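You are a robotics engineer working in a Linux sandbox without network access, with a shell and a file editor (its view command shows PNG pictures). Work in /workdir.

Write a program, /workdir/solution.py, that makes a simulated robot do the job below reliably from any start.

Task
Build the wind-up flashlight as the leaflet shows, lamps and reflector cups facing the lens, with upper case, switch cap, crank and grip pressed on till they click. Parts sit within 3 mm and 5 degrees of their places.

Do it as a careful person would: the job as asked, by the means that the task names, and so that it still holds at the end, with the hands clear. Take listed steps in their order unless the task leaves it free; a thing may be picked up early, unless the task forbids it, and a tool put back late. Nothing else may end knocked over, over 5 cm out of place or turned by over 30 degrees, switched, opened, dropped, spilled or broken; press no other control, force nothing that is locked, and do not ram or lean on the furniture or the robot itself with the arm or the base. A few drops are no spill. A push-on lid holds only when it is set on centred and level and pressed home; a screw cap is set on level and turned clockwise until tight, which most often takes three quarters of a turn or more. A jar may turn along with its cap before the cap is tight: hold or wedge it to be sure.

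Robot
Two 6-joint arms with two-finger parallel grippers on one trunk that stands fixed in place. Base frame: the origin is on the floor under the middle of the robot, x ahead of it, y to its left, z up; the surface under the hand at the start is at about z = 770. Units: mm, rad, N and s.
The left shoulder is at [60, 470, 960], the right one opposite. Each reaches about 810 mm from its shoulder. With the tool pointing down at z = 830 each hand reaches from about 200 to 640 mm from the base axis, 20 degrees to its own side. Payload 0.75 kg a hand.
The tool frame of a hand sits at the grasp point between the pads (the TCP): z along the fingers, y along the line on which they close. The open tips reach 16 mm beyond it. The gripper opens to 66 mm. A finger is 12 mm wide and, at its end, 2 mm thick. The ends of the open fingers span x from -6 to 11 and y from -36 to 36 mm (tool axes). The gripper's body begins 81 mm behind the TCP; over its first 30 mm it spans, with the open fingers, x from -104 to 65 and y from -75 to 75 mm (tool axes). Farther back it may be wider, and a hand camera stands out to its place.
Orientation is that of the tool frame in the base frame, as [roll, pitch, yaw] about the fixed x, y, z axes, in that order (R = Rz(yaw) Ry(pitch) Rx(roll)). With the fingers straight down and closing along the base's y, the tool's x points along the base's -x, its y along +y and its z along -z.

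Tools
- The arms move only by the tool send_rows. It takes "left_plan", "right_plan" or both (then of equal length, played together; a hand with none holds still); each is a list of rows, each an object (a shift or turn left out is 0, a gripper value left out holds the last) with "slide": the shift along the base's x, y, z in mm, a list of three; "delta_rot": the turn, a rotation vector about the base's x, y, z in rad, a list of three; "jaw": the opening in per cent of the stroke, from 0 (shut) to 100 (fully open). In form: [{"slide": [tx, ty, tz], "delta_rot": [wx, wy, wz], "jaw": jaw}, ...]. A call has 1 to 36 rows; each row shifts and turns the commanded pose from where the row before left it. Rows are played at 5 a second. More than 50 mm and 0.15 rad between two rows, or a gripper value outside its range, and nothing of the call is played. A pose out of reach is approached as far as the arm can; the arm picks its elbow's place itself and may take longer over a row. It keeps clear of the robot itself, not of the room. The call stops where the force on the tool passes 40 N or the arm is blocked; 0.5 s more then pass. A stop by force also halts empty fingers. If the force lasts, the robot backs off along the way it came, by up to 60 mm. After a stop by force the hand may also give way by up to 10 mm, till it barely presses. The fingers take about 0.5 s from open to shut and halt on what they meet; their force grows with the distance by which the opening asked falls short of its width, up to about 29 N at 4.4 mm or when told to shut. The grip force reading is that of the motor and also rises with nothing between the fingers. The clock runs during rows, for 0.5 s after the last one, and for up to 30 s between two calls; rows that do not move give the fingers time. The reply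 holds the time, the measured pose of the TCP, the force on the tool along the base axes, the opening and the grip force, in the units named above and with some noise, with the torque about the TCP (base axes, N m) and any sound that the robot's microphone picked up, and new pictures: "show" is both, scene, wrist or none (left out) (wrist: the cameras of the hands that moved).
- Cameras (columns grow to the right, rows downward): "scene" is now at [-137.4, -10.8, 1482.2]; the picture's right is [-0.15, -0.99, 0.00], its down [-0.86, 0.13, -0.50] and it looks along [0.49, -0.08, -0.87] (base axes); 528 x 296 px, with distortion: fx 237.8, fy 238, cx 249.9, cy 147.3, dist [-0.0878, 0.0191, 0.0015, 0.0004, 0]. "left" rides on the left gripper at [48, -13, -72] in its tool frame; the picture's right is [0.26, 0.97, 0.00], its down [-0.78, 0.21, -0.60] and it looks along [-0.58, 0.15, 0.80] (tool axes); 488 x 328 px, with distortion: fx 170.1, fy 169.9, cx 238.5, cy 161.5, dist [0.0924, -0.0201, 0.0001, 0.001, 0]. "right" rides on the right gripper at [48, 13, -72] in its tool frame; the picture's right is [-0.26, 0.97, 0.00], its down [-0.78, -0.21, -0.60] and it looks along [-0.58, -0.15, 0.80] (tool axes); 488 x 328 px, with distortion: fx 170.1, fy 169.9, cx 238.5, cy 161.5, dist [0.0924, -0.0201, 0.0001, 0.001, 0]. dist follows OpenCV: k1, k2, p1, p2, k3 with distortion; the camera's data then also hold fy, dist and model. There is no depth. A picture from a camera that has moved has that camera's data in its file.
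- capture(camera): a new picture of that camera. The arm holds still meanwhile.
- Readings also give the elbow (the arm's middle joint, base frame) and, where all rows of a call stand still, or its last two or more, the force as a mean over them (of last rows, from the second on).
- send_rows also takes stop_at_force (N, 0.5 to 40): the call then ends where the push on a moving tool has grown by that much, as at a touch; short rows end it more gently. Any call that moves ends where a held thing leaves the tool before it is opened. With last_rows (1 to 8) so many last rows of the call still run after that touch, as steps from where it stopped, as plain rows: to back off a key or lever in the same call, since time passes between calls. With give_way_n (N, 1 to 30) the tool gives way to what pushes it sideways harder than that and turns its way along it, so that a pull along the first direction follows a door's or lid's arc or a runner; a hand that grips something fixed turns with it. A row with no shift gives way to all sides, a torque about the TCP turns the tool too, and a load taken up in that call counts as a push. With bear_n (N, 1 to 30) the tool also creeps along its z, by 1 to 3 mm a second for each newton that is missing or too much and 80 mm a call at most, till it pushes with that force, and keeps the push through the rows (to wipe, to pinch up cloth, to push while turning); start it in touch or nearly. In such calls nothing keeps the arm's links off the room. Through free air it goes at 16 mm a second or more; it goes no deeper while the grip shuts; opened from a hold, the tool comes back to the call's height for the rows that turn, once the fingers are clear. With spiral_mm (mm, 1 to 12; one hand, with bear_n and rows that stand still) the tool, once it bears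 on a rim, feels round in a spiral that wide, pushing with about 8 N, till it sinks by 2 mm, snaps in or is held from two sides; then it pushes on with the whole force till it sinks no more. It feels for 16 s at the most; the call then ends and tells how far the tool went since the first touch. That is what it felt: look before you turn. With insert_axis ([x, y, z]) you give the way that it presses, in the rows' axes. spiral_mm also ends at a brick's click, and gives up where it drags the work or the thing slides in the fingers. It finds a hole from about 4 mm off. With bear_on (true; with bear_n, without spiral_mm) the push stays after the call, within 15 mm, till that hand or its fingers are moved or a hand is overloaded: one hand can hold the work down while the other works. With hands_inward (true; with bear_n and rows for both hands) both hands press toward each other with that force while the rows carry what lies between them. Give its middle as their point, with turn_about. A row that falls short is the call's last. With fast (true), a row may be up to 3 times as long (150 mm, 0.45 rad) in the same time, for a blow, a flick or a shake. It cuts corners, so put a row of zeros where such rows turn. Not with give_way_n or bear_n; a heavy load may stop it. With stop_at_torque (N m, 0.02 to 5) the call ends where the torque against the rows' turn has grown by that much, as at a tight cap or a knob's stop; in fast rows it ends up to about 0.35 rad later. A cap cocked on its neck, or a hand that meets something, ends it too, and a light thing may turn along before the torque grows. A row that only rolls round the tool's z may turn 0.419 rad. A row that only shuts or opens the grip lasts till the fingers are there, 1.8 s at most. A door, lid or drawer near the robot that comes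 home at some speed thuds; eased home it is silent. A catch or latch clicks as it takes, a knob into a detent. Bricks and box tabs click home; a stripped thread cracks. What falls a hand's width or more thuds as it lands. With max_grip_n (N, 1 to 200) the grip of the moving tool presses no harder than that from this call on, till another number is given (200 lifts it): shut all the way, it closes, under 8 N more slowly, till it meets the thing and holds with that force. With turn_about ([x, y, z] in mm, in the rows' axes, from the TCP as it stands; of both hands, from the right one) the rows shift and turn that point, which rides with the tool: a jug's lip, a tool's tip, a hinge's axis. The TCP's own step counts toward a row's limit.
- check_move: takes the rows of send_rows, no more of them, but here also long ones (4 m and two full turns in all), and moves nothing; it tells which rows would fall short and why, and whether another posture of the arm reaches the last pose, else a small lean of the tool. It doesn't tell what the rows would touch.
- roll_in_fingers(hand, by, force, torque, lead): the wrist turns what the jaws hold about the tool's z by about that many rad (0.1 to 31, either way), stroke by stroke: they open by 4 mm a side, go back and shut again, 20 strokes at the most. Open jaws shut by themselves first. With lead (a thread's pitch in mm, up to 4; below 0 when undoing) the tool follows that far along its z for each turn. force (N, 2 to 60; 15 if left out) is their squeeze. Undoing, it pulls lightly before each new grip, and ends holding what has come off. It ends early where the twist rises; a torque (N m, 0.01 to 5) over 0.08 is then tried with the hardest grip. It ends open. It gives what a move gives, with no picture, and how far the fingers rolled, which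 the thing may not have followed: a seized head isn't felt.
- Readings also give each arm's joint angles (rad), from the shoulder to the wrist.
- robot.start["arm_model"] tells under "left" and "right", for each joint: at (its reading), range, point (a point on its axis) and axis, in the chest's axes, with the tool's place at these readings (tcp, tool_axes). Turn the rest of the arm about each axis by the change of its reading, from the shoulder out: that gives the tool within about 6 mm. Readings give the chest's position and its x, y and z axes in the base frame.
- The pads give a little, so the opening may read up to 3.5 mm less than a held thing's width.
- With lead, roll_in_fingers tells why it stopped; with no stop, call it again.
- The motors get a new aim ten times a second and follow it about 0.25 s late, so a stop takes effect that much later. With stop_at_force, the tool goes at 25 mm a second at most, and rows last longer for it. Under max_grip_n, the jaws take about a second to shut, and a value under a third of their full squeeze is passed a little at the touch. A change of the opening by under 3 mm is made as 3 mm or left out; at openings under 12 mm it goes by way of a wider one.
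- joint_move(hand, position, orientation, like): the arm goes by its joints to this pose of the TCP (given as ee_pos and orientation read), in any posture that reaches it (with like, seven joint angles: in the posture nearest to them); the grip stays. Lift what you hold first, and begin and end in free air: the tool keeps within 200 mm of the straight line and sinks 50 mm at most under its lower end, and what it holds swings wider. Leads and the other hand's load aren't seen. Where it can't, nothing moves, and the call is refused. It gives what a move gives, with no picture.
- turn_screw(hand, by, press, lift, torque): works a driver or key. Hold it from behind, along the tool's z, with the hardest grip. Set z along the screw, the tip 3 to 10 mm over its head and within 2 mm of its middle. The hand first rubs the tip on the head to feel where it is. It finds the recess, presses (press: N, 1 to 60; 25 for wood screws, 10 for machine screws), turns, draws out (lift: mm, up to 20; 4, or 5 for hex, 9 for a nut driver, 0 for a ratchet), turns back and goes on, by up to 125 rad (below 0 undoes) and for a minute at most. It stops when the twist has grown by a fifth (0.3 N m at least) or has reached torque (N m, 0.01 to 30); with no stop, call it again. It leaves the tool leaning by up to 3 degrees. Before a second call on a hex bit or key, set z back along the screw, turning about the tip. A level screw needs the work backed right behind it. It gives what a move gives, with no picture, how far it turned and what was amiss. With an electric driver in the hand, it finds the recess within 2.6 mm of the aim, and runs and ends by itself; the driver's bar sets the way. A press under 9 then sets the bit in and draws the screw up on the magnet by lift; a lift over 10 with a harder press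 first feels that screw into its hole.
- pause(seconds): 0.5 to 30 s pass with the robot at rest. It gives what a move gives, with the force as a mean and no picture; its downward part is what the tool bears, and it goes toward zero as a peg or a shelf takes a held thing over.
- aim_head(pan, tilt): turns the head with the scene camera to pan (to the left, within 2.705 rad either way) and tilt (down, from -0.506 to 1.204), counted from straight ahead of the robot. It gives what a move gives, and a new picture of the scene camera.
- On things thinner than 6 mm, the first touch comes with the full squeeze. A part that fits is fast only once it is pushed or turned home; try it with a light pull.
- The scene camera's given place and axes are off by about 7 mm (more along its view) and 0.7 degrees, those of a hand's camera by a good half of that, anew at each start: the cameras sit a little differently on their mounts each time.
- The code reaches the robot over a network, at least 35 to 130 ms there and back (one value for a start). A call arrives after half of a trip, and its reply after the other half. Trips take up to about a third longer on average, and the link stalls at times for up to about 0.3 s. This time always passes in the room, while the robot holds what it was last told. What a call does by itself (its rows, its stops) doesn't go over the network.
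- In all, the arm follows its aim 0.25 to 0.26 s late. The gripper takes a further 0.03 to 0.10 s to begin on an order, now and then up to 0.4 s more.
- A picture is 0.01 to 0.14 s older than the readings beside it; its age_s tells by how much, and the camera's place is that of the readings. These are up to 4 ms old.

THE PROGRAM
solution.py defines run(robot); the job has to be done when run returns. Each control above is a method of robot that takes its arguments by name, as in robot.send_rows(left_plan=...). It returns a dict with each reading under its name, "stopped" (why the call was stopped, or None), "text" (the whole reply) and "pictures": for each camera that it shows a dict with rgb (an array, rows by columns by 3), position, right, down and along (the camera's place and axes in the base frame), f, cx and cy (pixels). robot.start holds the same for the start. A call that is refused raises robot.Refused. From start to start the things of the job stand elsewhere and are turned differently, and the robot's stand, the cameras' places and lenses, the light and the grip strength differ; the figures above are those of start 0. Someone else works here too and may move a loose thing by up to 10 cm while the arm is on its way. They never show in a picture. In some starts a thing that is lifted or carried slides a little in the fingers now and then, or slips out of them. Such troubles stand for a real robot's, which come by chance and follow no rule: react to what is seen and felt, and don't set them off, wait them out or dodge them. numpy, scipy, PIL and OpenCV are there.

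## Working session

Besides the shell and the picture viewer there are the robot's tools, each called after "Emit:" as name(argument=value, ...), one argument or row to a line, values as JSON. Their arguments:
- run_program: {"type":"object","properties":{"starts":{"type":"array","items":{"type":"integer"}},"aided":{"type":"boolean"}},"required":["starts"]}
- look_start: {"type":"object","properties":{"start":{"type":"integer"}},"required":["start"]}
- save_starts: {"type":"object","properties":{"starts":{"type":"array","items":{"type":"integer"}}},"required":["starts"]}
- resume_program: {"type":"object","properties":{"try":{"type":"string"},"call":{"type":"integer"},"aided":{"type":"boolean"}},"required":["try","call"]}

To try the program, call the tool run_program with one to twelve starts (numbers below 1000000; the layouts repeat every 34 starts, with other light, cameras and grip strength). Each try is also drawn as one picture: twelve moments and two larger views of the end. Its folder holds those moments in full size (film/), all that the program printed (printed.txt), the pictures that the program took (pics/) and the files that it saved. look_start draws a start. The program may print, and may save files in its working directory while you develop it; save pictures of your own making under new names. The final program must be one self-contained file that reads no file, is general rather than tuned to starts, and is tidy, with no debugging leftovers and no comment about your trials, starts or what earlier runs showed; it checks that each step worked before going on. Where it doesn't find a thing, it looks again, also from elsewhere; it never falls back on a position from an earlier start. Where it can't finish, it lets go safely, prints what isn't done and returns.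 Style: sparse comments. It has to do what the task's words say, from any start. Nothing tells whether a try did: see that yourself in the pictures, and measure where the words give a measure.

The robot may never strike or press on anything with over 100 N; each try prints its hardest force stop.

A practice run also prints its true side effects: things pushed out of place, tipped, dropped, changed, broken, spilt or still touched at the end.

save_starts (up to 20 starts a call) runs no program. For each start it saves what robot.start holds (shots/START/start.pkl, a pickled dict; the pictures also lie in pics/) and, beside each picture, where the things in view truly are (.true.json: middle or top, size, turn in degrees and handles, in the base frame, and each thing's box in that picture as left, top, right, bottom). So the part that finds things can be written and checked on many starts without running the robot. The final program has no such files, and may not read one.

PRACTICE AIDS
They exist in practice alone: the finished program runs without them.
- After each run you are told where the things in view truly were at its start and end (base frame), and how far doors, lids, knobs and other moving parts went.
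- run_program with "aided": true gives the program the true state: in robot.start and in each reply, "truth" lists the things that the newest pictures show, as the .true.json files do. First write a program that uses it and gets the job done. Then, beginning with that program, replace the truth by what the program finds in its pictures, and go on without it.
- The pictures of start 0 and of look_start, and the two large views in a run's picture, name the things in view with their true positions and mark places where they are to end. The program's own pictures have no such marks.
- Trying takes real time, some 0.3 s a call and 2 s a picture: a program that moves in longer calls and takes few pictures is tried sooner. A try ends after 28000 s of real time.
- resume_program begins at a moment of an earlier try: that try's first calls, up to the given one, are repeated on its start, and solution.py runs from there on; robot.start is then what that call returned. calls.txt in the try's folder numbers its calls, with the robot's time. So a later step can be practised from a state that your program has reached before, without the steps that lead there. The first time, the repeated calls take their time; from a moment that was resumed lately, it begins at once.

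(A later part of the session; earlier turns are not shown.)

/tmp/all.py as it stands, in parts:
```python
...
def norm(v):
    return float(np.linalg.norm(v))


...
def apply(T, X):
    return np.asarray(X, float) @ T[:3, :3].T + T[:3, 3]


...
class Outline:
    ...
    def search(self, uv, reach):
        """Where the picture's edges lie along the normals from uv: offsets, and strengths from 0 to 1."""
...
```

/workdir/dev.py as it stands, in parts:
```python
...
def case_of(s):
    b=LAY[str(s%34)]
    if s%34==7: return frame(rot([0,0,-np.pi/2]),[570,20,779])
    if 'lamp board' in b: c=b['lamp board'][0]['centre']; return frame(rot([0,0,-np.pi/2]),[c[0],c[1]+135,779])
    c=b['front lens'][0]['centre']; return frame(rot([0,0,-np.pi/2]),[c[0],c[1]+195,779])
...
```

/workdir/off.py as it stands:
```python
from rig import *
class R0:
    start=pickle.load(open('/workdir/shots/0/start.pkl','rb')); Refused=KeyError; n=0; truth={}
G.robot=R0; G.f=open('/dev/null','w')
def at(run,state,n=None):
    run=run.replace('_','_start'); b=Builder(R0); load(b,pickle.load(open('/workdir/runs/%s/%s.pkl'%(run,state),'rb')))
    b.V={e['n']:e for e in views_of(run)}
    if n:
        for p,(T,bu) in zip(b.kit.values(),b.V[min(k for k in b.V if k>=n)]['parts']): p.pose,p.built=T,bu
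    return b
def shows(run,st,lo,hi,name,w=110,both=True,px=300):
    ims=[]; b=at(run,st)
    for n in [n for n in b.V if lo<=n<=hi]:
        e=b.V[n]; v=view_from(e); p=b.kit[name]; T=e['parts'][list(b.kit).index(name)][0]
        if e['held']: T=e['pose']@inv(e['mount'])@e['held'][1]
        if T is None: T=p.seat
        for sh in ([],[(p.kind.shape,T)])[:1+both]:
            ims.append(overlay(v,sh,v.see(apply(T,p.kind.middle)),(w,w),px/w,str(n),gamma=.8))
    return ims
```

Emit:
resume_program(
  try="035_start63",
  call=479,
)

```text
start 63: the program ran to its end; ended at 1397 s after 400 calls; force stops 0; side effects: wt lens is still touched; picture: runs/038_start63/film.png
truly, at the start (base frame, mm): dynamo middle [603.0, 191.0, 791.0], turned 179.0 degrees; storage cell middle [421.0, 243.0, 789.0], turned -86.0 degrees; storage cell middle [564.0, 237.0, 789.0], turned -7.0 degrees; small gear middle [571.0, 365.0, 779.0], turned -108.0 degrees; middle gear middle [454.0, 353.0, 785.0], turned 39.0 degrees; drive gear middle [490.0, 278.0, 792.0], turned 58.0 degrees; lamp board middle [570.0, -65.0, 794.0], turned -90.0 degrees; triple reflector middle [420.0, -67.0, 794.0], turned -3.0 degrees; front lens middle [570.0, -125.0, 794.0], turned -90.0 degrees; upper case middle [439.0, 118.0, 792.0], turned 78.0 degrees; switch cap middle [450.0, -16.0, 783.0], turned -143.0 degrees; winding crank middle [502.0, -125.0, 786.0], turned -125.0 degrees; crank grip middle [538.0, -195.0, 786.0], turned -7.0 degrees; assembly board middle [510.0, 70.0, 779.0], turned -90.0 degrees; lower case middle [570.0, 70.0, 796.0], turned -90.0 degrees; new white battery middle [412.0, 480.0, 798.0], turned 147.0 degrees
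truly, at the end (base frame, mm): storage cell middle [585.0, 35.0, 793.0], turned 99.0 degrees; storage cell middle [554.0, 36.0, 793.0], turned -86.0 degrees; small gear middle [570.0, 101.0, 805.0], turned 122.0 degrees; middle gear middle [570.0, 78.0, 808.0], turned -69.0 degrees; drive gear middle [569.0, 52.0, 818.0], turned -80.0 degrees; lamp board middle [569.0, 19.0, 798.0], turned -90.0 degrees; triple reflector middle [569.0, 9.0, 798.0], turned -90.0 degrees; front lens middle [277.0, -413.0, 968.0], turned 89.0 degrees; upper case middle [427.0, 124.0, 792.0], turned 79.0 degrees; winding crank middle [502.0, -125.0, 786.0], turned -125.0 degrees; crank grip middle [539.0, -195.0, 786.0], turned -27.0 degrees; assembly board middle [510.0, 70.0, 779.0], turned -90.0 degrees; lower case middle [570.0, 70.0, 796.0], turned -90.0 degrees; flashlight leaflet middle [761.0, 193.0, 903.0], turned -85.0 degrees; flat battery box middle [708.0, -135.0, 791.0], turned -81.0 degrees; battery stand middle [430.0, 525.0, 781.0], turned -90.0 degrees
upper case@-48.2,-131.3,13.4 t0
flat 1 45 pad z 4.9 model gap 1.5 at -4,-12,16 row 0.70,0.01,-0.71
flat 1 55 pad z 25.3 model gap 9.6 at -104,-24,-108 row 0.82,0.02,-0.57
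flat 1 65 pad z 54.1 model gap 9.4 at -104,-24,-108 row 0.91,0.00,-0.41
flat -1 45 pad z 4.6 model gap 1.1 at 5,12,16 row -0.70,-0.01,-0.71
flat -1 55 pad z 5.0 model gap 0.1 at 65,-30,-70 row -0.83,0.00,-0.56
flat -1 65 pad z 14.4 model gap -9.0 at 65,30,-70 row -0.91,-0.01,-0.41
edge 1 35 10 pad z 18.8 model gap 1.8 at -8,16,7 row 0.58,-0.00,-0.82
edge 1 45 12 pad z 19.1 model gap -0.0 at -8,16,7 row 0.71,-0.00,-0.71
edge 1 45 25 pad z 12.1 model gap -1.3 at -12,-19,-6 row 0.70,0.00,-0.71
edge 1 45 40 pad z 4.6 model gap 0.5 at -21,30,-29 row 0.72,-0.00,-0.69
edge -1 35 10 pad z 9.6 model gap -6.3 at 7,-15,7 row -0.60,-0.04,-0.80
edge -1 45 12 pad z 9.8 model gap -7.2 at 7,12,5 row -0.70,-0.00,-0.71
edge -1 45 25 pad z 4.2 model gap -0.6 at 12,-26,-17 row -0.71,0.00,-0.70
edge -1 45 40 pad z 4.3 model gap 0.7 at 5,12,16 row -0.72,-0.01,-0.70
 calls 850 real 652 cpu 20
```

```bash
cd /workdir; python - <<'E'
from off import *
np.set_printoptions(precision=1,suppress=True,linewidth=200)
b=at('035_41','s2',146); B=inv(case_of(7)); last={}
for n,e in b.V.items():
    for k,l in e['truth'].items():
        for i,t in enumerate(l):
            c=apply(B,t['centre'])
            if k not in last or (norm(c-last[k])>3 and 'cell' not in k and 'batter' not in k): 
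                if k in last or abs(c[0])<420 and abs(c[1])<200: print(n,k,c,t.get('tilt'),t.get('size'))
                last[k]=c
E
```

```text
22 dynamo [-157. -164.   12.] 0 [24.0, 24.0, 24.0]
22 storage cell [ 7. 61.  1.] 0 [15.0, 15.0, 21.0]
22 small gear [-188.  -34.    9.] 0 [31.0, 29.0, 18.0]
22 middle gear [-109. -107.    7.] 0 [35.0, 33.0, 14.0]
22 drive gear [-263.  -68.   13.] 0 [39.0, 37.0, 26.0]
22 lamp board [135.   0.  15.] 0 [3.0, 48.0, 31.0]
22 triple reflector [270.  74.  -3.] 90 [12.0, 48.0, 31.0]
22 front lens [195.   0.  15.] 0 [3.0, 48.0, 31.0]
22 upper case [  -0. -110.   13.] 0 [150.0, 56.0, 26.0]
22 switch cap [105.  -1.   4.] 0 [14.0, 14.0, 9.0]
22 winding crank [ 107. -135.    7.] 90 [67.0, 18.0, 22.0]
22 crank grip [  47. -162.    7.] 90 [15.0, 15.0, 18.0]
22 lower case [ 0.  0. 17.] 0 [150.0, 56.0, 34.0]
22 assembly board [ -0. -60.   0.] 0 [560.0, 220.0, 18.0]
42 flat battery box [205. 138.  12.] 0 [95.0, 75.0, 42.0]
42 test battery box [350. 122.  12.] 0 [95.0, 75.0, 42.0]
42 untested alkaline battery [376. 122.   0.] 0 [44.0, 10.0, 10.0]
47 new white battery [-410. -158.   19.] 90 [44.0, 10.0, 10.0]
65 dynamo [-51.   1.  48.] 4 [24.0, 24.0, 24.0]
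67 dynamo [-53.  -1.  31.] 3 [24.0, 24.0, 24.0]
81 dynamo [-52.   0.  16.] 0 [24.0, 24.0, 24.0]
89 dead battery [-410. -122.   19.] 90 [44.0, 10.0, 10.0]
236 dynamo [-74.  -5.  16.] 0 [24.0, 24.0, 24.0]
236 small gear [-209.  -41.    9.] 0 [31.0, 29.0, 18.0]
236 middle gear [-129. -113.    7.] 0 [35.0, 33.0, 14.0]
236 drive gear [-283.  -76.   13.] 0 [39.0, 37.0, 26.0]
236 lamp board [114.  -4.  15.] 0 [3.0, 48.0, 31.0]
236 front lens [174.  -3.  15.] 0 [3.0, 48.0, 31.0]
236 upper case [ -20. -115.   13.] 0 [150.0, 56.0, 26.0]
236 switch cap [84. -5.  4.] 0 [14.0, 14.0, 9.0]
236 winding crank [  88. -139.    7.] 90 [67.0, 18.0, 22.0]
236 crank grip [  26. -166.    7.] 90 [15.0, 15.0, 18.0]
236 lower case [-22.  -5.  17.] 0 [150.0, 56.0, 34.0]
236 assembly board [-21. -66.   0.] 0 [560.0, 220.0, 18.0]
```

```bash
cd /workdir
grep -h "~ inspect" runs/035*/log.txt | python -c "
import sys,re,collections,numpy as np
R=collections.defaultdict(lambda:([],[]))
for l in sys.stdin:
    m=re.search(r'inspect (.*) sup (\S+)/(\S+) n(\d+) d \S+ at (\S+) t(\S+)\s+TRUE (\S+) t(\d+)',l)
    if not m: continue
    a,t=(np.array(eval(m[k])) for k in (5,7)); ok=np.linalg.norm(a-t)<3.5
    R[m[1]][0 if ok else 1].append(float(m[2])/float(m[3]))
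for k,(g,b) in R.items(): print(k,'right',np.sort(g)[:7].round(2),len(g),'wrong',np.sort(b)[::-1][:7].round(2))
"; python lv.py 035_49 800 819 1 | cut -c1-150; cat src/b_shape.py | sed -n 1,126p
```

```text
dynamo right [1.14 1.38 1.38 1.52 1.57 1.62 1.67] 10 wrong []
first cell right [0.2  1.6  1.67 1.73 1.73 1.8  1.8 ] 27 wrong [2.27 2.27 2.27 2.2  2.2  2.2  2.2 ]
small gear right [1.19 1.27 1.46 1.54 1.58 1.62 1.65] 9 wrong []
middle gear right [1.6  1.87 1.93 2.   2.   2.07 2.07] 10 wrong []
drive gear right [1.8  1.8  2.   2.13 2.2  2.33 2.87] 7 wrong [0.07 0.  ]
lamp board right [1.33 1.4  1.53 1.73 1.8  1.93 1.93] 9 wrong [0.33 0.33]
reflector right [0.31 0.72 1.16 1.38 1.47 1.5  1.5 ] 11 wrong []
lens right [1.52 1.7  1.7  1.73 1.85 1.94 1.94] 7 wrong [0.24]
upper case right [1.89 2.39 2.44 2.44 2.56 2.56 2.61] 7 wrong []
switch cap right [1.93 2.2  2.53 3.07 3.13 3.4  3.87] 7 wrong []
crank right [0.79 0.83 0.83 0.88 1.13 1.13 1.42] 18 wrong []
grip right [1.   1.   1.17 1.17 1.22 1.22 1.28] 13 wrong [0.]
800 ~ in_hand crank sup 0.20/0.24 n237 at 52.2,-110.3,18.9 t8.9  TRUE 52.0,-109.0,19.0 t10
800 ~ in_hand crank sup 0.20/0.24 n237 at 51.7,-110.4,18.7 t9.0  TRUE 52.0,-109.0,19.0 t10
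801 r lower 55.0,-81.7,21.2 z 21.2|2 18.4|1 16.0|2 13.7|3 13.4|5 13.3|6 > 54.4,-81.7 w4.3
807 r ease 54.3,-81.7,13.3 z 13.3|4 > 54.3,-81.7 w4.3
808 r grip 54.4,-81.3,13.0 z 13.0|2 > 54.4,-81.3 w10.5
819 ~ locate crank sup 0.21/0.24 n602 at 52.8,-110.0,8.9 t9
819 ~ inspect crank sup 0.20/0.24 n600 at 52.8,-110.1,9.4 t8.5  TRUE 52.0,-109.0,9.0 t9
819 < inspect False crank@52.2,-110.8,9.0 t9 TRUE 52.0,-109.0,9.0 t9
819 ~ locate crank sup 0.21/0.24 n603 at 52.8,-110.0,9.0 t8
819 ~ locate crank sup 0.11/0.24 n124 at 4.9,-162.6,10.7 t38
819 > survey
# ---------------------------------------------------------------- solid models

CORNERS = np.array([[x, y, z] for z in (0, 1) for y in (0, 1) for x in (0, 1)])
BLOCK_EDGES = np.array([(i, i + k) for k in (1, 2, 4) for i in range(8) if not i & k])
BLOCK_FACES = np.array([(0, 2, 6, 4), (1, 3, 7, 5), (0, 1, 5, 4), (2, 3, 7, 6), (0, 1, 3, 2), (4, 5, 7, 6)])
(VOID, TABLE, MAT, WOOD, ORANGE, STEEL, BRASS, GREEN, WHITE, YELLOW, RED, CYAN, BLACK, GREY, GLASS,
 HOLE, FINGER, MIRROR) = range(18)


def box(x, y, z, stuff):
    span = np.array([sorted(x), sorted(y), sorted(z)], float)
    return dict(corners=span[np.arange(3), CORNERS], stuff=stuff)


def rod(radius, z, stuff, at=(0, 0), bore=0.0, axes=None):
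    """A cylinder or tube from z[0] to z[1] along the third of axes."""
    axes = np.eye(3) if axes is None else axes
    return dict(radius=radius, bore=bore, half=abs(z[1] - z[0]) / 2, stuff=stuff, axes=axes,
                centre=axes @ [at[0], at[1], (z[0] + z[1]) / 2])


class Shape:
    """A union of six-sided blocks and cylinders that can be ray-cast and gives its edges."""

    def __init__(self, pieces, step=2.0):
        self.pieces = pieces
        blocks = [p for p in pieces if 'corners' in p]
        rods = [p for p in pieces if 'radius' in p]
        self.stuff = np.array([p['stuff'] for p in blocks + rods])
        self.corners = np.array([p['corners'] for p in blocks]).reshape(-1, 8, 3)
        quad = self.corners[:, BLOCK_FACES]
        normal = unit(np.cross(quad[:, :, 2] - quad[:, :, 0], quad[:, :, 3] - quad[:, :, 1]))
        middle = quad.mean(2)
        outward = ((middle - self.corners.mean(1, keepdims=True)) * normal).sum(-1, keepdims=True)
        self.normal = normal * np.sign(outward)
        self.offset = (self.normal * middle).sum(-1)
        self.radius, self.bore, self.half = (np.array([p[k] for p in rods], float) for k in ('radius', 'bore', 'half'))
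        self.centre = np.array([p['centre'] for p in rods]).reshape(-1, 3)
        self.axes = np.array([p['axes'] for p in rods]).reshape(-1, 3, 3)
        self.points, self.tangents = self.fixed_edges(step)

    def fixed_edges(self, step):
        points, tangents = [], []

        def along(length, least):
            n = max(least, int(length / step))
            return (np.arange(n)[:, None] + 0.5) / n

        for a, b in self.corners[:, BLOCK_EDGES].reshape(-1, 2, 3):
            t = along(norm(b - a), 1)
            points.append(a + t * (b - a))
            tangents.append(np.tile(unit(b - a), (len(t), 1)))
        for c, A, r0, r1, h in zip(self.centre, self.axes, self.radius, self.bore, self.half):
            for r, z in [(r, z) for r in (r0, r1) if r for z in (-h, h)]:
                t = 2 * np.pi * along(2 * np.pi * r, 12)
                points.append(c + r * (np.cos(t) * A[:, 0] + np.sin(t) * A[:, 1]) + z * A[:, 2])
                tangents.append(np.cos(t) * A[:, 1] - np.sin(t) * A[:, 0])
        self.runs = [along(2 * h, 1) * 2 - 1 for h in self.half]
        return np.vstack(points), np.vstack(tangents)

    def edges(self, eye):
        """Points and tangents of the sharp edges, and of the cylinders' outlines as seen from eye."""
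        points, tangents = [self.points], [self.tangents]
        for c, A, r, h, t in zip(self.centre, self.axes, self.radius, self.half, self.runs):
            e = (eye - c) @ A
            spread = np.arccos(min(1.0, r / (np.hypot(e[0], e[1]) + 1e-9)))
            for a in np.arctan2(e[1], e[0]) + np.array([spread, -spread]):
                points.append(c + A @ [r * np.cos(a), r * np.sin(a), 0] + t * h * A[:, 2])
                tangents.append(np.tile(A[:, 2], (len(t), 1)))
        return np.vstack(points), np.vstack(tangents)

    def distance(self, X):
        """About how far points are from the shape; below 0 inside it."""
        blocks = (np.einsum('pfi,ni->npf', self.normal, X) - self.offset).max(-1)
        local = np.einsum('npi,pij->npj', X[:, None] - self.centre, self.axes)
        rods = np.maximum(np.hypot(local[..., 0], local[..., 1]) - self.radius, np.abs(local[..., 2]) - self.half)
        return np.c_[blocks, rods].min(1)

    def cast(self, eye, rays):
        """For each ray: the parameter of its first hit (inf for none), the normal and the stuff there."""
        n = len(rays)
        every = np.arange(n)
        reach, normal, stuff = np.full(n, np.inf), np.zeros((n, 3)), np.zeros(n, int)
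        if len(self.corners):
            slope = (self.normal.transpose(1, 0, 2) @ rays.T).astype(np.float32)
            t = (self.offset - self.normal @ eye).T[..., None].astype(np.float32) / (slope + 1e-12)
            entries = np.where(slope < 0, t, -1e9)
            enter, leave = entries.max(0), np.where(slope < 0, 1e9, t).min(0)
            enter[(enter > leave) | (enter < 0)] = np.inf
            k = enter.argmin(0)
            reach, stuff = enter[k, every].astype(float), self.stuff[k]
            normal = self.normal[k, entries[:, k, every].argmax(0)]
        if len(self.radius):
            o = np.einsum('pi,pij->jp', eye - self.centre, self.axes)[..., None]
            d = self.axes.transpose(2, 0, 1) @ rays.T + 1e-12
            a = d[0] ** 2 + d[1] ** 2
            mid = -(o[0] * d[0] + o[1] * d[1]) / a
            rest = mid ** 2 - (o[0] ** 2 + o[1] ** 2) / a
            outer, inner = (np.sqrt(np.maximum(rest + r[:, None] ** 2 / a, 0)) for r in (self.radius, self.bore))
            level, thick = -o[2] / d[2], self.half[:, None] / np.abs(d[2])
            enter, leave = np.maximum(mid - outer, level - thick), np.minimum(mid + outer, level + thick)
            hollow = np.abs(enter - mid) < inner
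            enter = np.where(hollow, mid + inner, enter)
            enter[(enter >= leave) | (enter < 0)] = np.inf
            k = enter.argmin(0)
            i = every[enter[k, every] < reach]
            k = k[i]
            reach[i], stuff[i] = enter[k, i], self.stuff[len(self.corners) + k]
            local = (o[:, k, 0] + reach[i] * d[:, k, i]).T
            flat = reach[i] == (level - thick)[k, i]
            local = unit(np.where(flat[:, None], local * EZ, local * [1, 1, 0]))
            normal[i] = np.einsum('nij,nj->ni', self.axes[k], local * np.where(hollow[k, i], -1, 1)[:, None])
        return reach, normal, np.where(np.isfinite(reach), stuff, VOID)


def cast(bodies, rays):
    """First hits of rays from the origin on (shape, pose) pairs: depth, normal, stuff, index of the body."""
    n = len(rays)
    depth, normal, stuff, owner = np.full(n, 1e6), np.zeros((n, 3)), np.zeros(n, int), np.full(n, -1)
    for k, (shape, T) in enumerate(bodies):
        t, nrm, st = shape.cast(inv(T)[:3, 3], rays @ T[:3, :3])
        hit = t < depth
        depth[hit], normal[hit], stuff[hit], owner[hit] = t[hit], nrm[hit] @ T[:3, :3].T, st[hit], k
    return depth, normal, stuff, owner
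```

```bash
cd /workdir; python lv.py 035_49 365 405 2 | grep -v "travel\|shot\|locate\|seek" | cut -c1-250 | tail -32
```

```text
371 r rise 132.4,2.5,27.2|-5,-5,0 133.0,1.1,29.4|-2,1,-3 131.9,-0.7,31.7|2,1,-4 w46.8
373 > insert right T(50.6,0.5,3.6 l0)
373 > engage right T(50.6,0.5,3.6 l0)
375 ~ place_view score 0.28 -0.0,-0.6,-0.1,-0.1,-0.0,0.1
375 ~ place_view score 0.28 0.0,-0.6,0.2,0.0,0.0,0.1
375 ~ in_hand lamp board sup 0.09/0.15 n162 at 50.0,-1.7,55.1 t0.2  TRUE 50.0,-2.0,55.0 t0
375 ~ in_hand lamp board sup 0.15/0.15 n106 at 48.0,-1.6,54.9 t7.0  TRUE 50.0,-2.0,55.0 t0
375 ~ refit_host lower case sup 0.11/0.15 n398 at 0.4,1.7,16.5 t0.1
376 r line 48.5,3.2,54.1|-9,-7,-0 49.1,0.9,53.0|-9,-8,0 w46.8
378 ~ place_view score 0.25 0.1,0.3,0.1,0.0,-0.0,-0.0
378 ~ place_view score 0.25 0.1,0.3,-0.0,0.0,-0.0,-0.0
378 ~ in_hand lamp board sup 0.20/0.15 n118 at 50.4,0.5,45.7 t0.1  TRUE 52.0,0.0,46.0 t8
378 ~ in_hand lamp board sup 0.26/0.15 n93 at 50.4,0.5,45.5 t0.1  TRUE 52.0,0.0,46.0 t8
378 ~ refit_host lower case sup 0.13/0.15 n389 at 0.9,2.5,16.6 t0.1
379 r settle 49.3,0.4,45.1|-8,-7,0 50.1,1.4,43.7|-8,-7,1 49.9,1.7,46.8|-9,-7,1 50.2,1.7,45.5|3,2,-0 51.7,-0.1,38.4|7,6,-0 48.9,2.1,49.4|-9,-7,0 w46.8
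385 r lower 49.3,1.7,48.1|3,2,0 50.3,1.3,45.4|-4,-3,1 48.9,3.4,46.5|-1,-1,1 51.3,0.0,37.8|9,6,-1 53.1,-1.2,27.8|9,7,-3 52.9,-1.0,26.8|11,8,-2 52.9,-1.0,26.8|8,8,-1 53.0,-1.1,26.9|-1,-2,-2 52.6,-0.7,26.5|11,8,2 w46.8
393 < lower 0.29 F2
394 r grip 51.2,-2.4,26.8|3,1,-1 w50.7
395 r rise 50.1,0.2,36.5|-7,-6,0 51.0,-2.1,32.5|5,4,-2 49.2,-0.3,48.0|-5,-4,-0 52.7,-3.5,35.4|11,10,-3 w50.7
400 ~ place_view score 0.35 -0.4,-0.0,0.2,0.0,-0.0,0.1
400 ~ place_view score 0.35 -0.5,0.1,-0.0,0.0,-0.1,0.1
403 ~ place_view score 0.25 -0.4,0.2,0.3,0.0,0.1,0.0
403 ~ place_view score 0.26 -0.6,0.2,0.2,0.0,0.0,0.0
405 ~ place_view score 0.33 0.9,0.6,-0.3,0.0,-0.1,0.0
405 ~ place_view score 0.32 1.3,0.5,-0.3,-0.0,0.0,0.1
405 ~ refit_host lower case sup 0.18/0.15 n1208 at 0.4,0.0,16.5 t0.1
405 ~ track lamp board sup 0.02/0.15 n393 at 51.3,1.3,19.0 t0.1  TRUE 64.0,-1.0,17.0 t37
405 ~ track lamp board sup 0.04/0.15 n406 at 44.4,0.5,22.7 t2.1  TRUE 64.0,-1.0,17.0 t37
405 ~ track lamp board sup 0.16/0.15 n309 at 64.7,-1.6,17.9 t36.5  TRUE 64.0,-1.0,17.0 t37
405 < track True lamp board@64.7,-1.6,17.9 t36 TRUE 64.0,-1.0,17.0 t37 mis 13.9,-1.1,36.5
405 > move lamp board@64.7,-1.6,17.9 t36 -
405 > grasp left lamp board@64.7,-1.6,17.9 t36 T(-11.5,0.0,34.1 l60) 48.00
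```

```bash
cd /workdir; ls; wc -l src/*.py
```

```text
__pycache__
bench.pkl
boot.py
calib_bench.py
calib_bench2.py
calib_case.py
calib_finger.py
calib_parts.py
case_cal.pkl
crops.py
dev.py
ed.py
findcase.py
kin.py
kinfit.py
layouts.json
lib0.py
lint.py
lv.py
mat.py
mont.py
off.py
pics
pm.py
rig.py
runs
shots
solution.py
src
src_032
src_ctx6
src_old
start0
t1.py
t10.py
t11.py
t12.py
t13.py
t14.py
t15.py
t16.py
t17.py
t18.py
t19.py
t2.py
t20.py
t21.py
t22.py
t23.py
t24.py
t25.py
t26.py
t27.py
t28.py
t29.py
t3.py
t30.py
t31.py
t32.py
t33.py
t34.py
t35.py
t36.py
t37.py
t38.py
t39.py
t4.py
t40.py
t41.py
t42.py
t43.py
t44.py
t45.py
t46.py
t47.py
t48.py
t49.py
t5.py
t50.py
t6.py
t7.py
t8.py
t8b.py
t9.py
tab.py
up.py
v
views.pkl
xp.py
    87 src/a_geom.py
   126 src/b_shape.py
   291 src/c_view.py
   169 src/d_models.py
   128 src/e_kinematics.py
   232 src/f_arm.py
   264 src/g_plan.py
   240 src/h_search.py
   600 src/i_job.py
  2137 total
[ctx8] started Dec31 01:48. i_job rewritten (untested at start). harness = rig.py (logs to log.txt, ovN.png, sK.pkl)
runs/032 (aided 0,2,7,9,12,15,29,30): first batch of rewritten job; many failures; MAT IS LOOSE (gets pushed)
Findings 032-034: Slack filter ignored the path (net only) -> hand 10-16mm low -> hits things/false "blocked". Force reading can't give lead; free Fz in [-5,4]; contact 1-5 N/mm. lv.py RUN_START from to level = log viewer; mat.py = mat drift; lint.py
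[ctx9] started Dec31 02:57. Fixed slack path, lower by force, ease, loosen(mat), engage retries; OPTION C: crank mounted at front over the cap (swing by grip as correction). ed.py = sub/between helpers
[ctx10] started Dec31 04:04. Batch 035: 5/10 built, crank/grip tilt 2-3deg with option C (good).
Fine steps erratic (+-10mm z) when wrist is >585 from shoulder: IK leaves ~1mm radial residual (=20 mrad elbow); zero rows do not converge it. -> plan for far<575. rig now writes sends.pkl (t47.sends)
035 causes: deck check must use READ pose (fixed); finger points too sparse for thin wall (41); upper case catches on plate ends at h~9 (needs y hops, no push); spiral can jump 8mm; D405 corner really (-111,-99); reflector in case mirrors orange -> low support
```

```bash
cd /workdir; cat src/a_geom.py src/b_shape.py
```

```text
from contextlib import suppress
from copy import copy, deepcopy
from itertools import islice

import cv2
import numpy as np
from scipy.linalg import block_diag
from scipy.spatial.transform import Rotation

DEG = np.pi / 180
EX, EY, EZ = np.eye(3)


# ---------------------------------------------------------------- geometry

def norm(v):
    return float(np.linalg.norm(v))


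def unit(v):
    v = np.asarray(v, float)
    return v / (np.linalg.norm(v, axis=-1, keepdims=True) + 1e-12)


def rot(w):
    return cv2.Rodrigues(np.asarray(w, float))[0]


def rotvec(R):
    return Rotation.from_matrix(R).as_rotvec()


def frame(R=None, p=(0, 0, 0)):
    T = np.eye(4)
    if R is not None:
        T[:3, :3] = R
    T[:3, 3] = p
    return T


def shift(x=0.0, y=0.0, z=0.0):
    return frame(None, (x, y, z))


def turn(w):
    return frame(rot(w))


def inv(T):
    return frame(T[:3, :3].T, -T[:3, :3].T @ T[:3, 3])


def apply(T, X):
    return np.asarray(X, float) @ T[:3, :3].T + T[:3, 3]


def nudge(T, x):
    """T shifted by x[:3] and turned by x[3:] about its own origin, in outer axes."""
    return frame(rot(x[3:]) @ T[:3, :3], T[:3, 3] + x[:3])


def gap(A, B):
    """The nudge that takes B to A."""
    return np.r_[A[:3, 3] - B[:3, 3], rotvec(A[:3, :3] @ B[:3, :3].T)]


def align(a, b):
    """The shortest rotation that takes direction a to b."""
    a, b = unit(a), unit(b)
    axis = np.cross(a, b)
    if norm(axis) < 1e-9:
        axis = np.cross(a, EX if abs(a[0]) < 0.9 else EY)
    return rot(unit(axis) * np.arccos(np.clip(a @ b, -1, 1)))


def angle(a, b):
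    return float(np.arccos(np.clip(unit(a) @ unit(b), -1, 1)))


def heading(T):
    return np.arctan2(T[1, 0], T[0, 0])


def wrap(a):
    return (a + np.pi) % (2 * np.pi) - np.pi


# ---------------------------------------------------------------- solid models

CORNERS = np.array([[x, y, z] for z in (0, 1) for y in (0, 1) for x in (0, 1)])
BLOCK_EDGES = np.array([(i, i + k) for k in (1, 2, 4) for i in range(8) if not i & k])
BLOCK_FACES = np.array([(0, 2, 6, 4), (1, 3, 7, 5), (0, 1, 5, 4), (2, 3, 7, 6), (0, 1, 3, 2), (4, 5, 7, 6)])
(VOID, TABLE, MAT, WOOD, ORANGE, STEEL, BRASS, GREEN, WHITE, YELLOW, RED, CYAN, BLACK, GREY, GLASS,
 HOLE, FINGER, MIRROR) = range(18)


def box(x, y, z, stuff):
    span = np.array([sorted(x), sorted(y), sorted(z)], float)
    return dict(corners=span[np.arange(3), CORNERS], stuff=stuff)


def rod(radius, z, stuff, at=(0, 0), bore=0.0, axes=None):
    """A cylinder or tube from z[0] to z[1] along the third of axes."""
    axes = np.eye(3) if axes is None else axes
    return dict(radius=radius, bore=bore, half=abs(z[1] - z[0]) / 2, stuff=stuff, axes=axes,
                centre=axes @ [at[0], at[1], (z[0] + z[1]) / 2])


class Shape:
    """A union of six-sided blocks and cylinders that can be ray-cast and gives its edges."""

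    def __init__(self, pieces, step=2.0):
        self.pieces = pieces
        blocks = [p for p in pieces if 'corners' in p]
        rods = [p for p in pieces if 'radius' in p]
        self.stuff = np.array([p['stuff'] for p in blocks + rods])
        self.corners = np.array([p['corners'] for p in blocks]).reshape(-1, 8, 3)
        quad = self.corners[:, BLOCK_FACES]
        normal = unit(np.cross(quad[:, :, 2] - quad[:, :, 0], quad[:, :, 3] - quad[:, :, 1]))
        middle = quad.mean(2)
        outward = ((middle - self.corners.mean(1, keepdims=True)) * normal).sum(-1, keepdims=True)
        self.normal = normal * np.sign(outward)
        self.offset = (self.normal * middle).sum(-1)
        self.radius, self.bore, self.half = (np.array([p[k] for p in rods], float) for k in ('radius', 'bore', 'half'))
        self.centre = np.array([p['centre'] for p in rods]).reshape(-1, 3)
        self.axes = np.array([p['axes'] for p in rods]).reshape(-1, 3, 3)
        self.points, self.tangents = self.fixed_edges(step)

    def fixed_edges(self, step):
        points, tangents = [], []

        def along(length, least):
            n = max(least, int(length / step))
            return (np.arange(n)[:, None] + 0.5) / n

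        for a, b in self.corners[:, BLOCK_EDGES].reshape(-1, 2, 3):
            t = along(norm(b - a), 1)
            points.append(a + t * (b - a))
            tangents.append(np.tile(unit(b - a), (len(t), 1)))
        for c, A, r0, r1, h in zip(self.centre, self.axes, self.radius, self.bore, self.half):
            for r, z in [(r, z) for r in (r0, r1) if r for z in (-h, h)]:
                t = 2 * np.pi * along(2 * np.pi * r, 12)
                points.append(c + r * (np.cos(t) * A[:, 0] + np.sin(t) * A[:, 1]) + z * A[:, 2])
                tangents.append(np.cos(t) * A[:, 1] - np.sin(t) * A[:, 0])
        self.runs = [along(2 * h, 1) * 2 - 1 for h in self.half]
        return np.vstack(points), np.vstack(tangents)

    def edges(self, eye):
        """Points and tangents of the sharp edges, and of the cylinders' outlines as seen from eye."""
        points, tangents = [self.points], [self.tangents]
        for c, A, r, h, t in zip(self.centre, self.axes, self.radius, self.half, self.runs):
            e = (eye - c) @ A
            spread = np.arccos(min(1.0, r / (np.hypot(e[0], e[1]) + 1e-9)))
            for a in np.arctan2(e[1], e[0]) + np.array([spread, -spread]):
                points.append(c + A @ [r * np.cos(a), r * np.sin(a), 0] + t * h * A[:, 2])
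                tangents.append(np.tile(A[:, 2], (len(t), 1)))
        return np.vstack(points), np.vstack(tangents)

    def distance(self, X):
        """About how far points are from the shape; below 0 inside it."""
        blocks = (np.einsum('pfi,ni->npf', self.normal, X) - self.offset).max(-1)
        local = np.einsum('npi,pij->npj', X[:, None] - self.centre, self.axes)
        rods = np.maximum(np.hypot(local[..., 0], local[..., 1]) - self.radius, np.abs(local[..., 2]) - self.half)
        return np.c_[blocks, rods].min(1)

    def cast(self, eye, rays):
        """For each ray: the parameter of its first hit (inf for none), the normal and the stuff there."""
        n = len(rays)
        every = np.arange(n)
        reach, normal, stuff = np.full(n, np.inf), np.zeros((n, 3)), np.zeros(n, int)
        if len(self.corners):
            slope = (self.normal.transpose(1, 0, 2) @ rays.T).astype(np.float32)
            t = (self.offset - self.normal @ eye).T[..., None].astype(np.float32) / (slope + 1e-12)
            entries = np.where(slope < 0, t, -1e9)
            enter, leave = entries.max(0), np.where(slope < 0, 1e9, t).min(0)
            enter[(enter > leave) | (enter < 0)] = np.inf
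            k = enter.argmin(0)
            reach, stuff = enter[k, every].astype(float), self.stuff[k]
            normal = self.normal[k, entries[:, k, every].argmax(0)]
        if len(self.radius):
            o = np.einsum('pi,pij->jp', eye - self.centre, self.axes)[..., None]
            d = self.axes.transpose(2, 0, 1) @ rays.T + 1e-12
            a = d[0] ** 2 + d[1] ** 2
            mid = -(o[0] * d[0] + o[1] * d[1]) / a
            rest = mid ** 2 - (o[0] ** 2 + o[1] ** 2) / a
            outer, inner = (np.sqrt(np.maximum(rest + r[:, None] ** 2 / a, 0)) for r in (self.radius, self.bore))
            level, thick = -o[2] / d[2], self.half[:, None] / np.abs(d[2])
            enter, leave = np.maximum(mid - outer, level - thick), np.minimum(mid + outer, level + thick)
            hollow = np.abs(enter - mid) < inner
            enter = np.where(hollow, mid + inner, enter)
            enter[(enter >= leave) | (enter < 0)] = np.inf
            k = enter.argmin(0)
            i = every[enter[k, every] < reach]
            k = k[i]
            reach[i], stuff[i] = enter[k, i], self.stuff[len(self.corners) + k]
            local = (o[:, k, 0] + reach[i] * d[:, k, i]).T
            flat = reach[i] == (level - thick)[k, i]
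            local = unit(np.where(flat[:, None], local * EZ, local * [1, 1, 0]))
            normal[i] = np.einsum('nij,nj->ni', self.axes[k], local * np.where(hollow[k, i], -1, 1)[:, None])
        return reach, normal, np.where(np.isfinite(reach), stuff, VOID)


def cast(bodies, rays):
    """First hits of rays from the origin on (shape, pose) pairs: depth, normal, stuff, index of the body."""
    n = len(rays)
    depth, normal, stuff, owner = np.full(n, 1e6), np.zeros((n, 3)), np.zeros(n, int), np.full(n, -1)
    for k, (shape, T) in enumerate(bodies):
        t, nrm, st = shape.cast(inv(T)[:3, 3], rays @ T[:3, :3])
        hit = t < depth
        depth[hit], normal[hit], stuff[hit], owner[hit] = t[hit], nrm[hit] @ T[:3, :3].T, st[hit], k
    return depth, normal, stuff, owner
```

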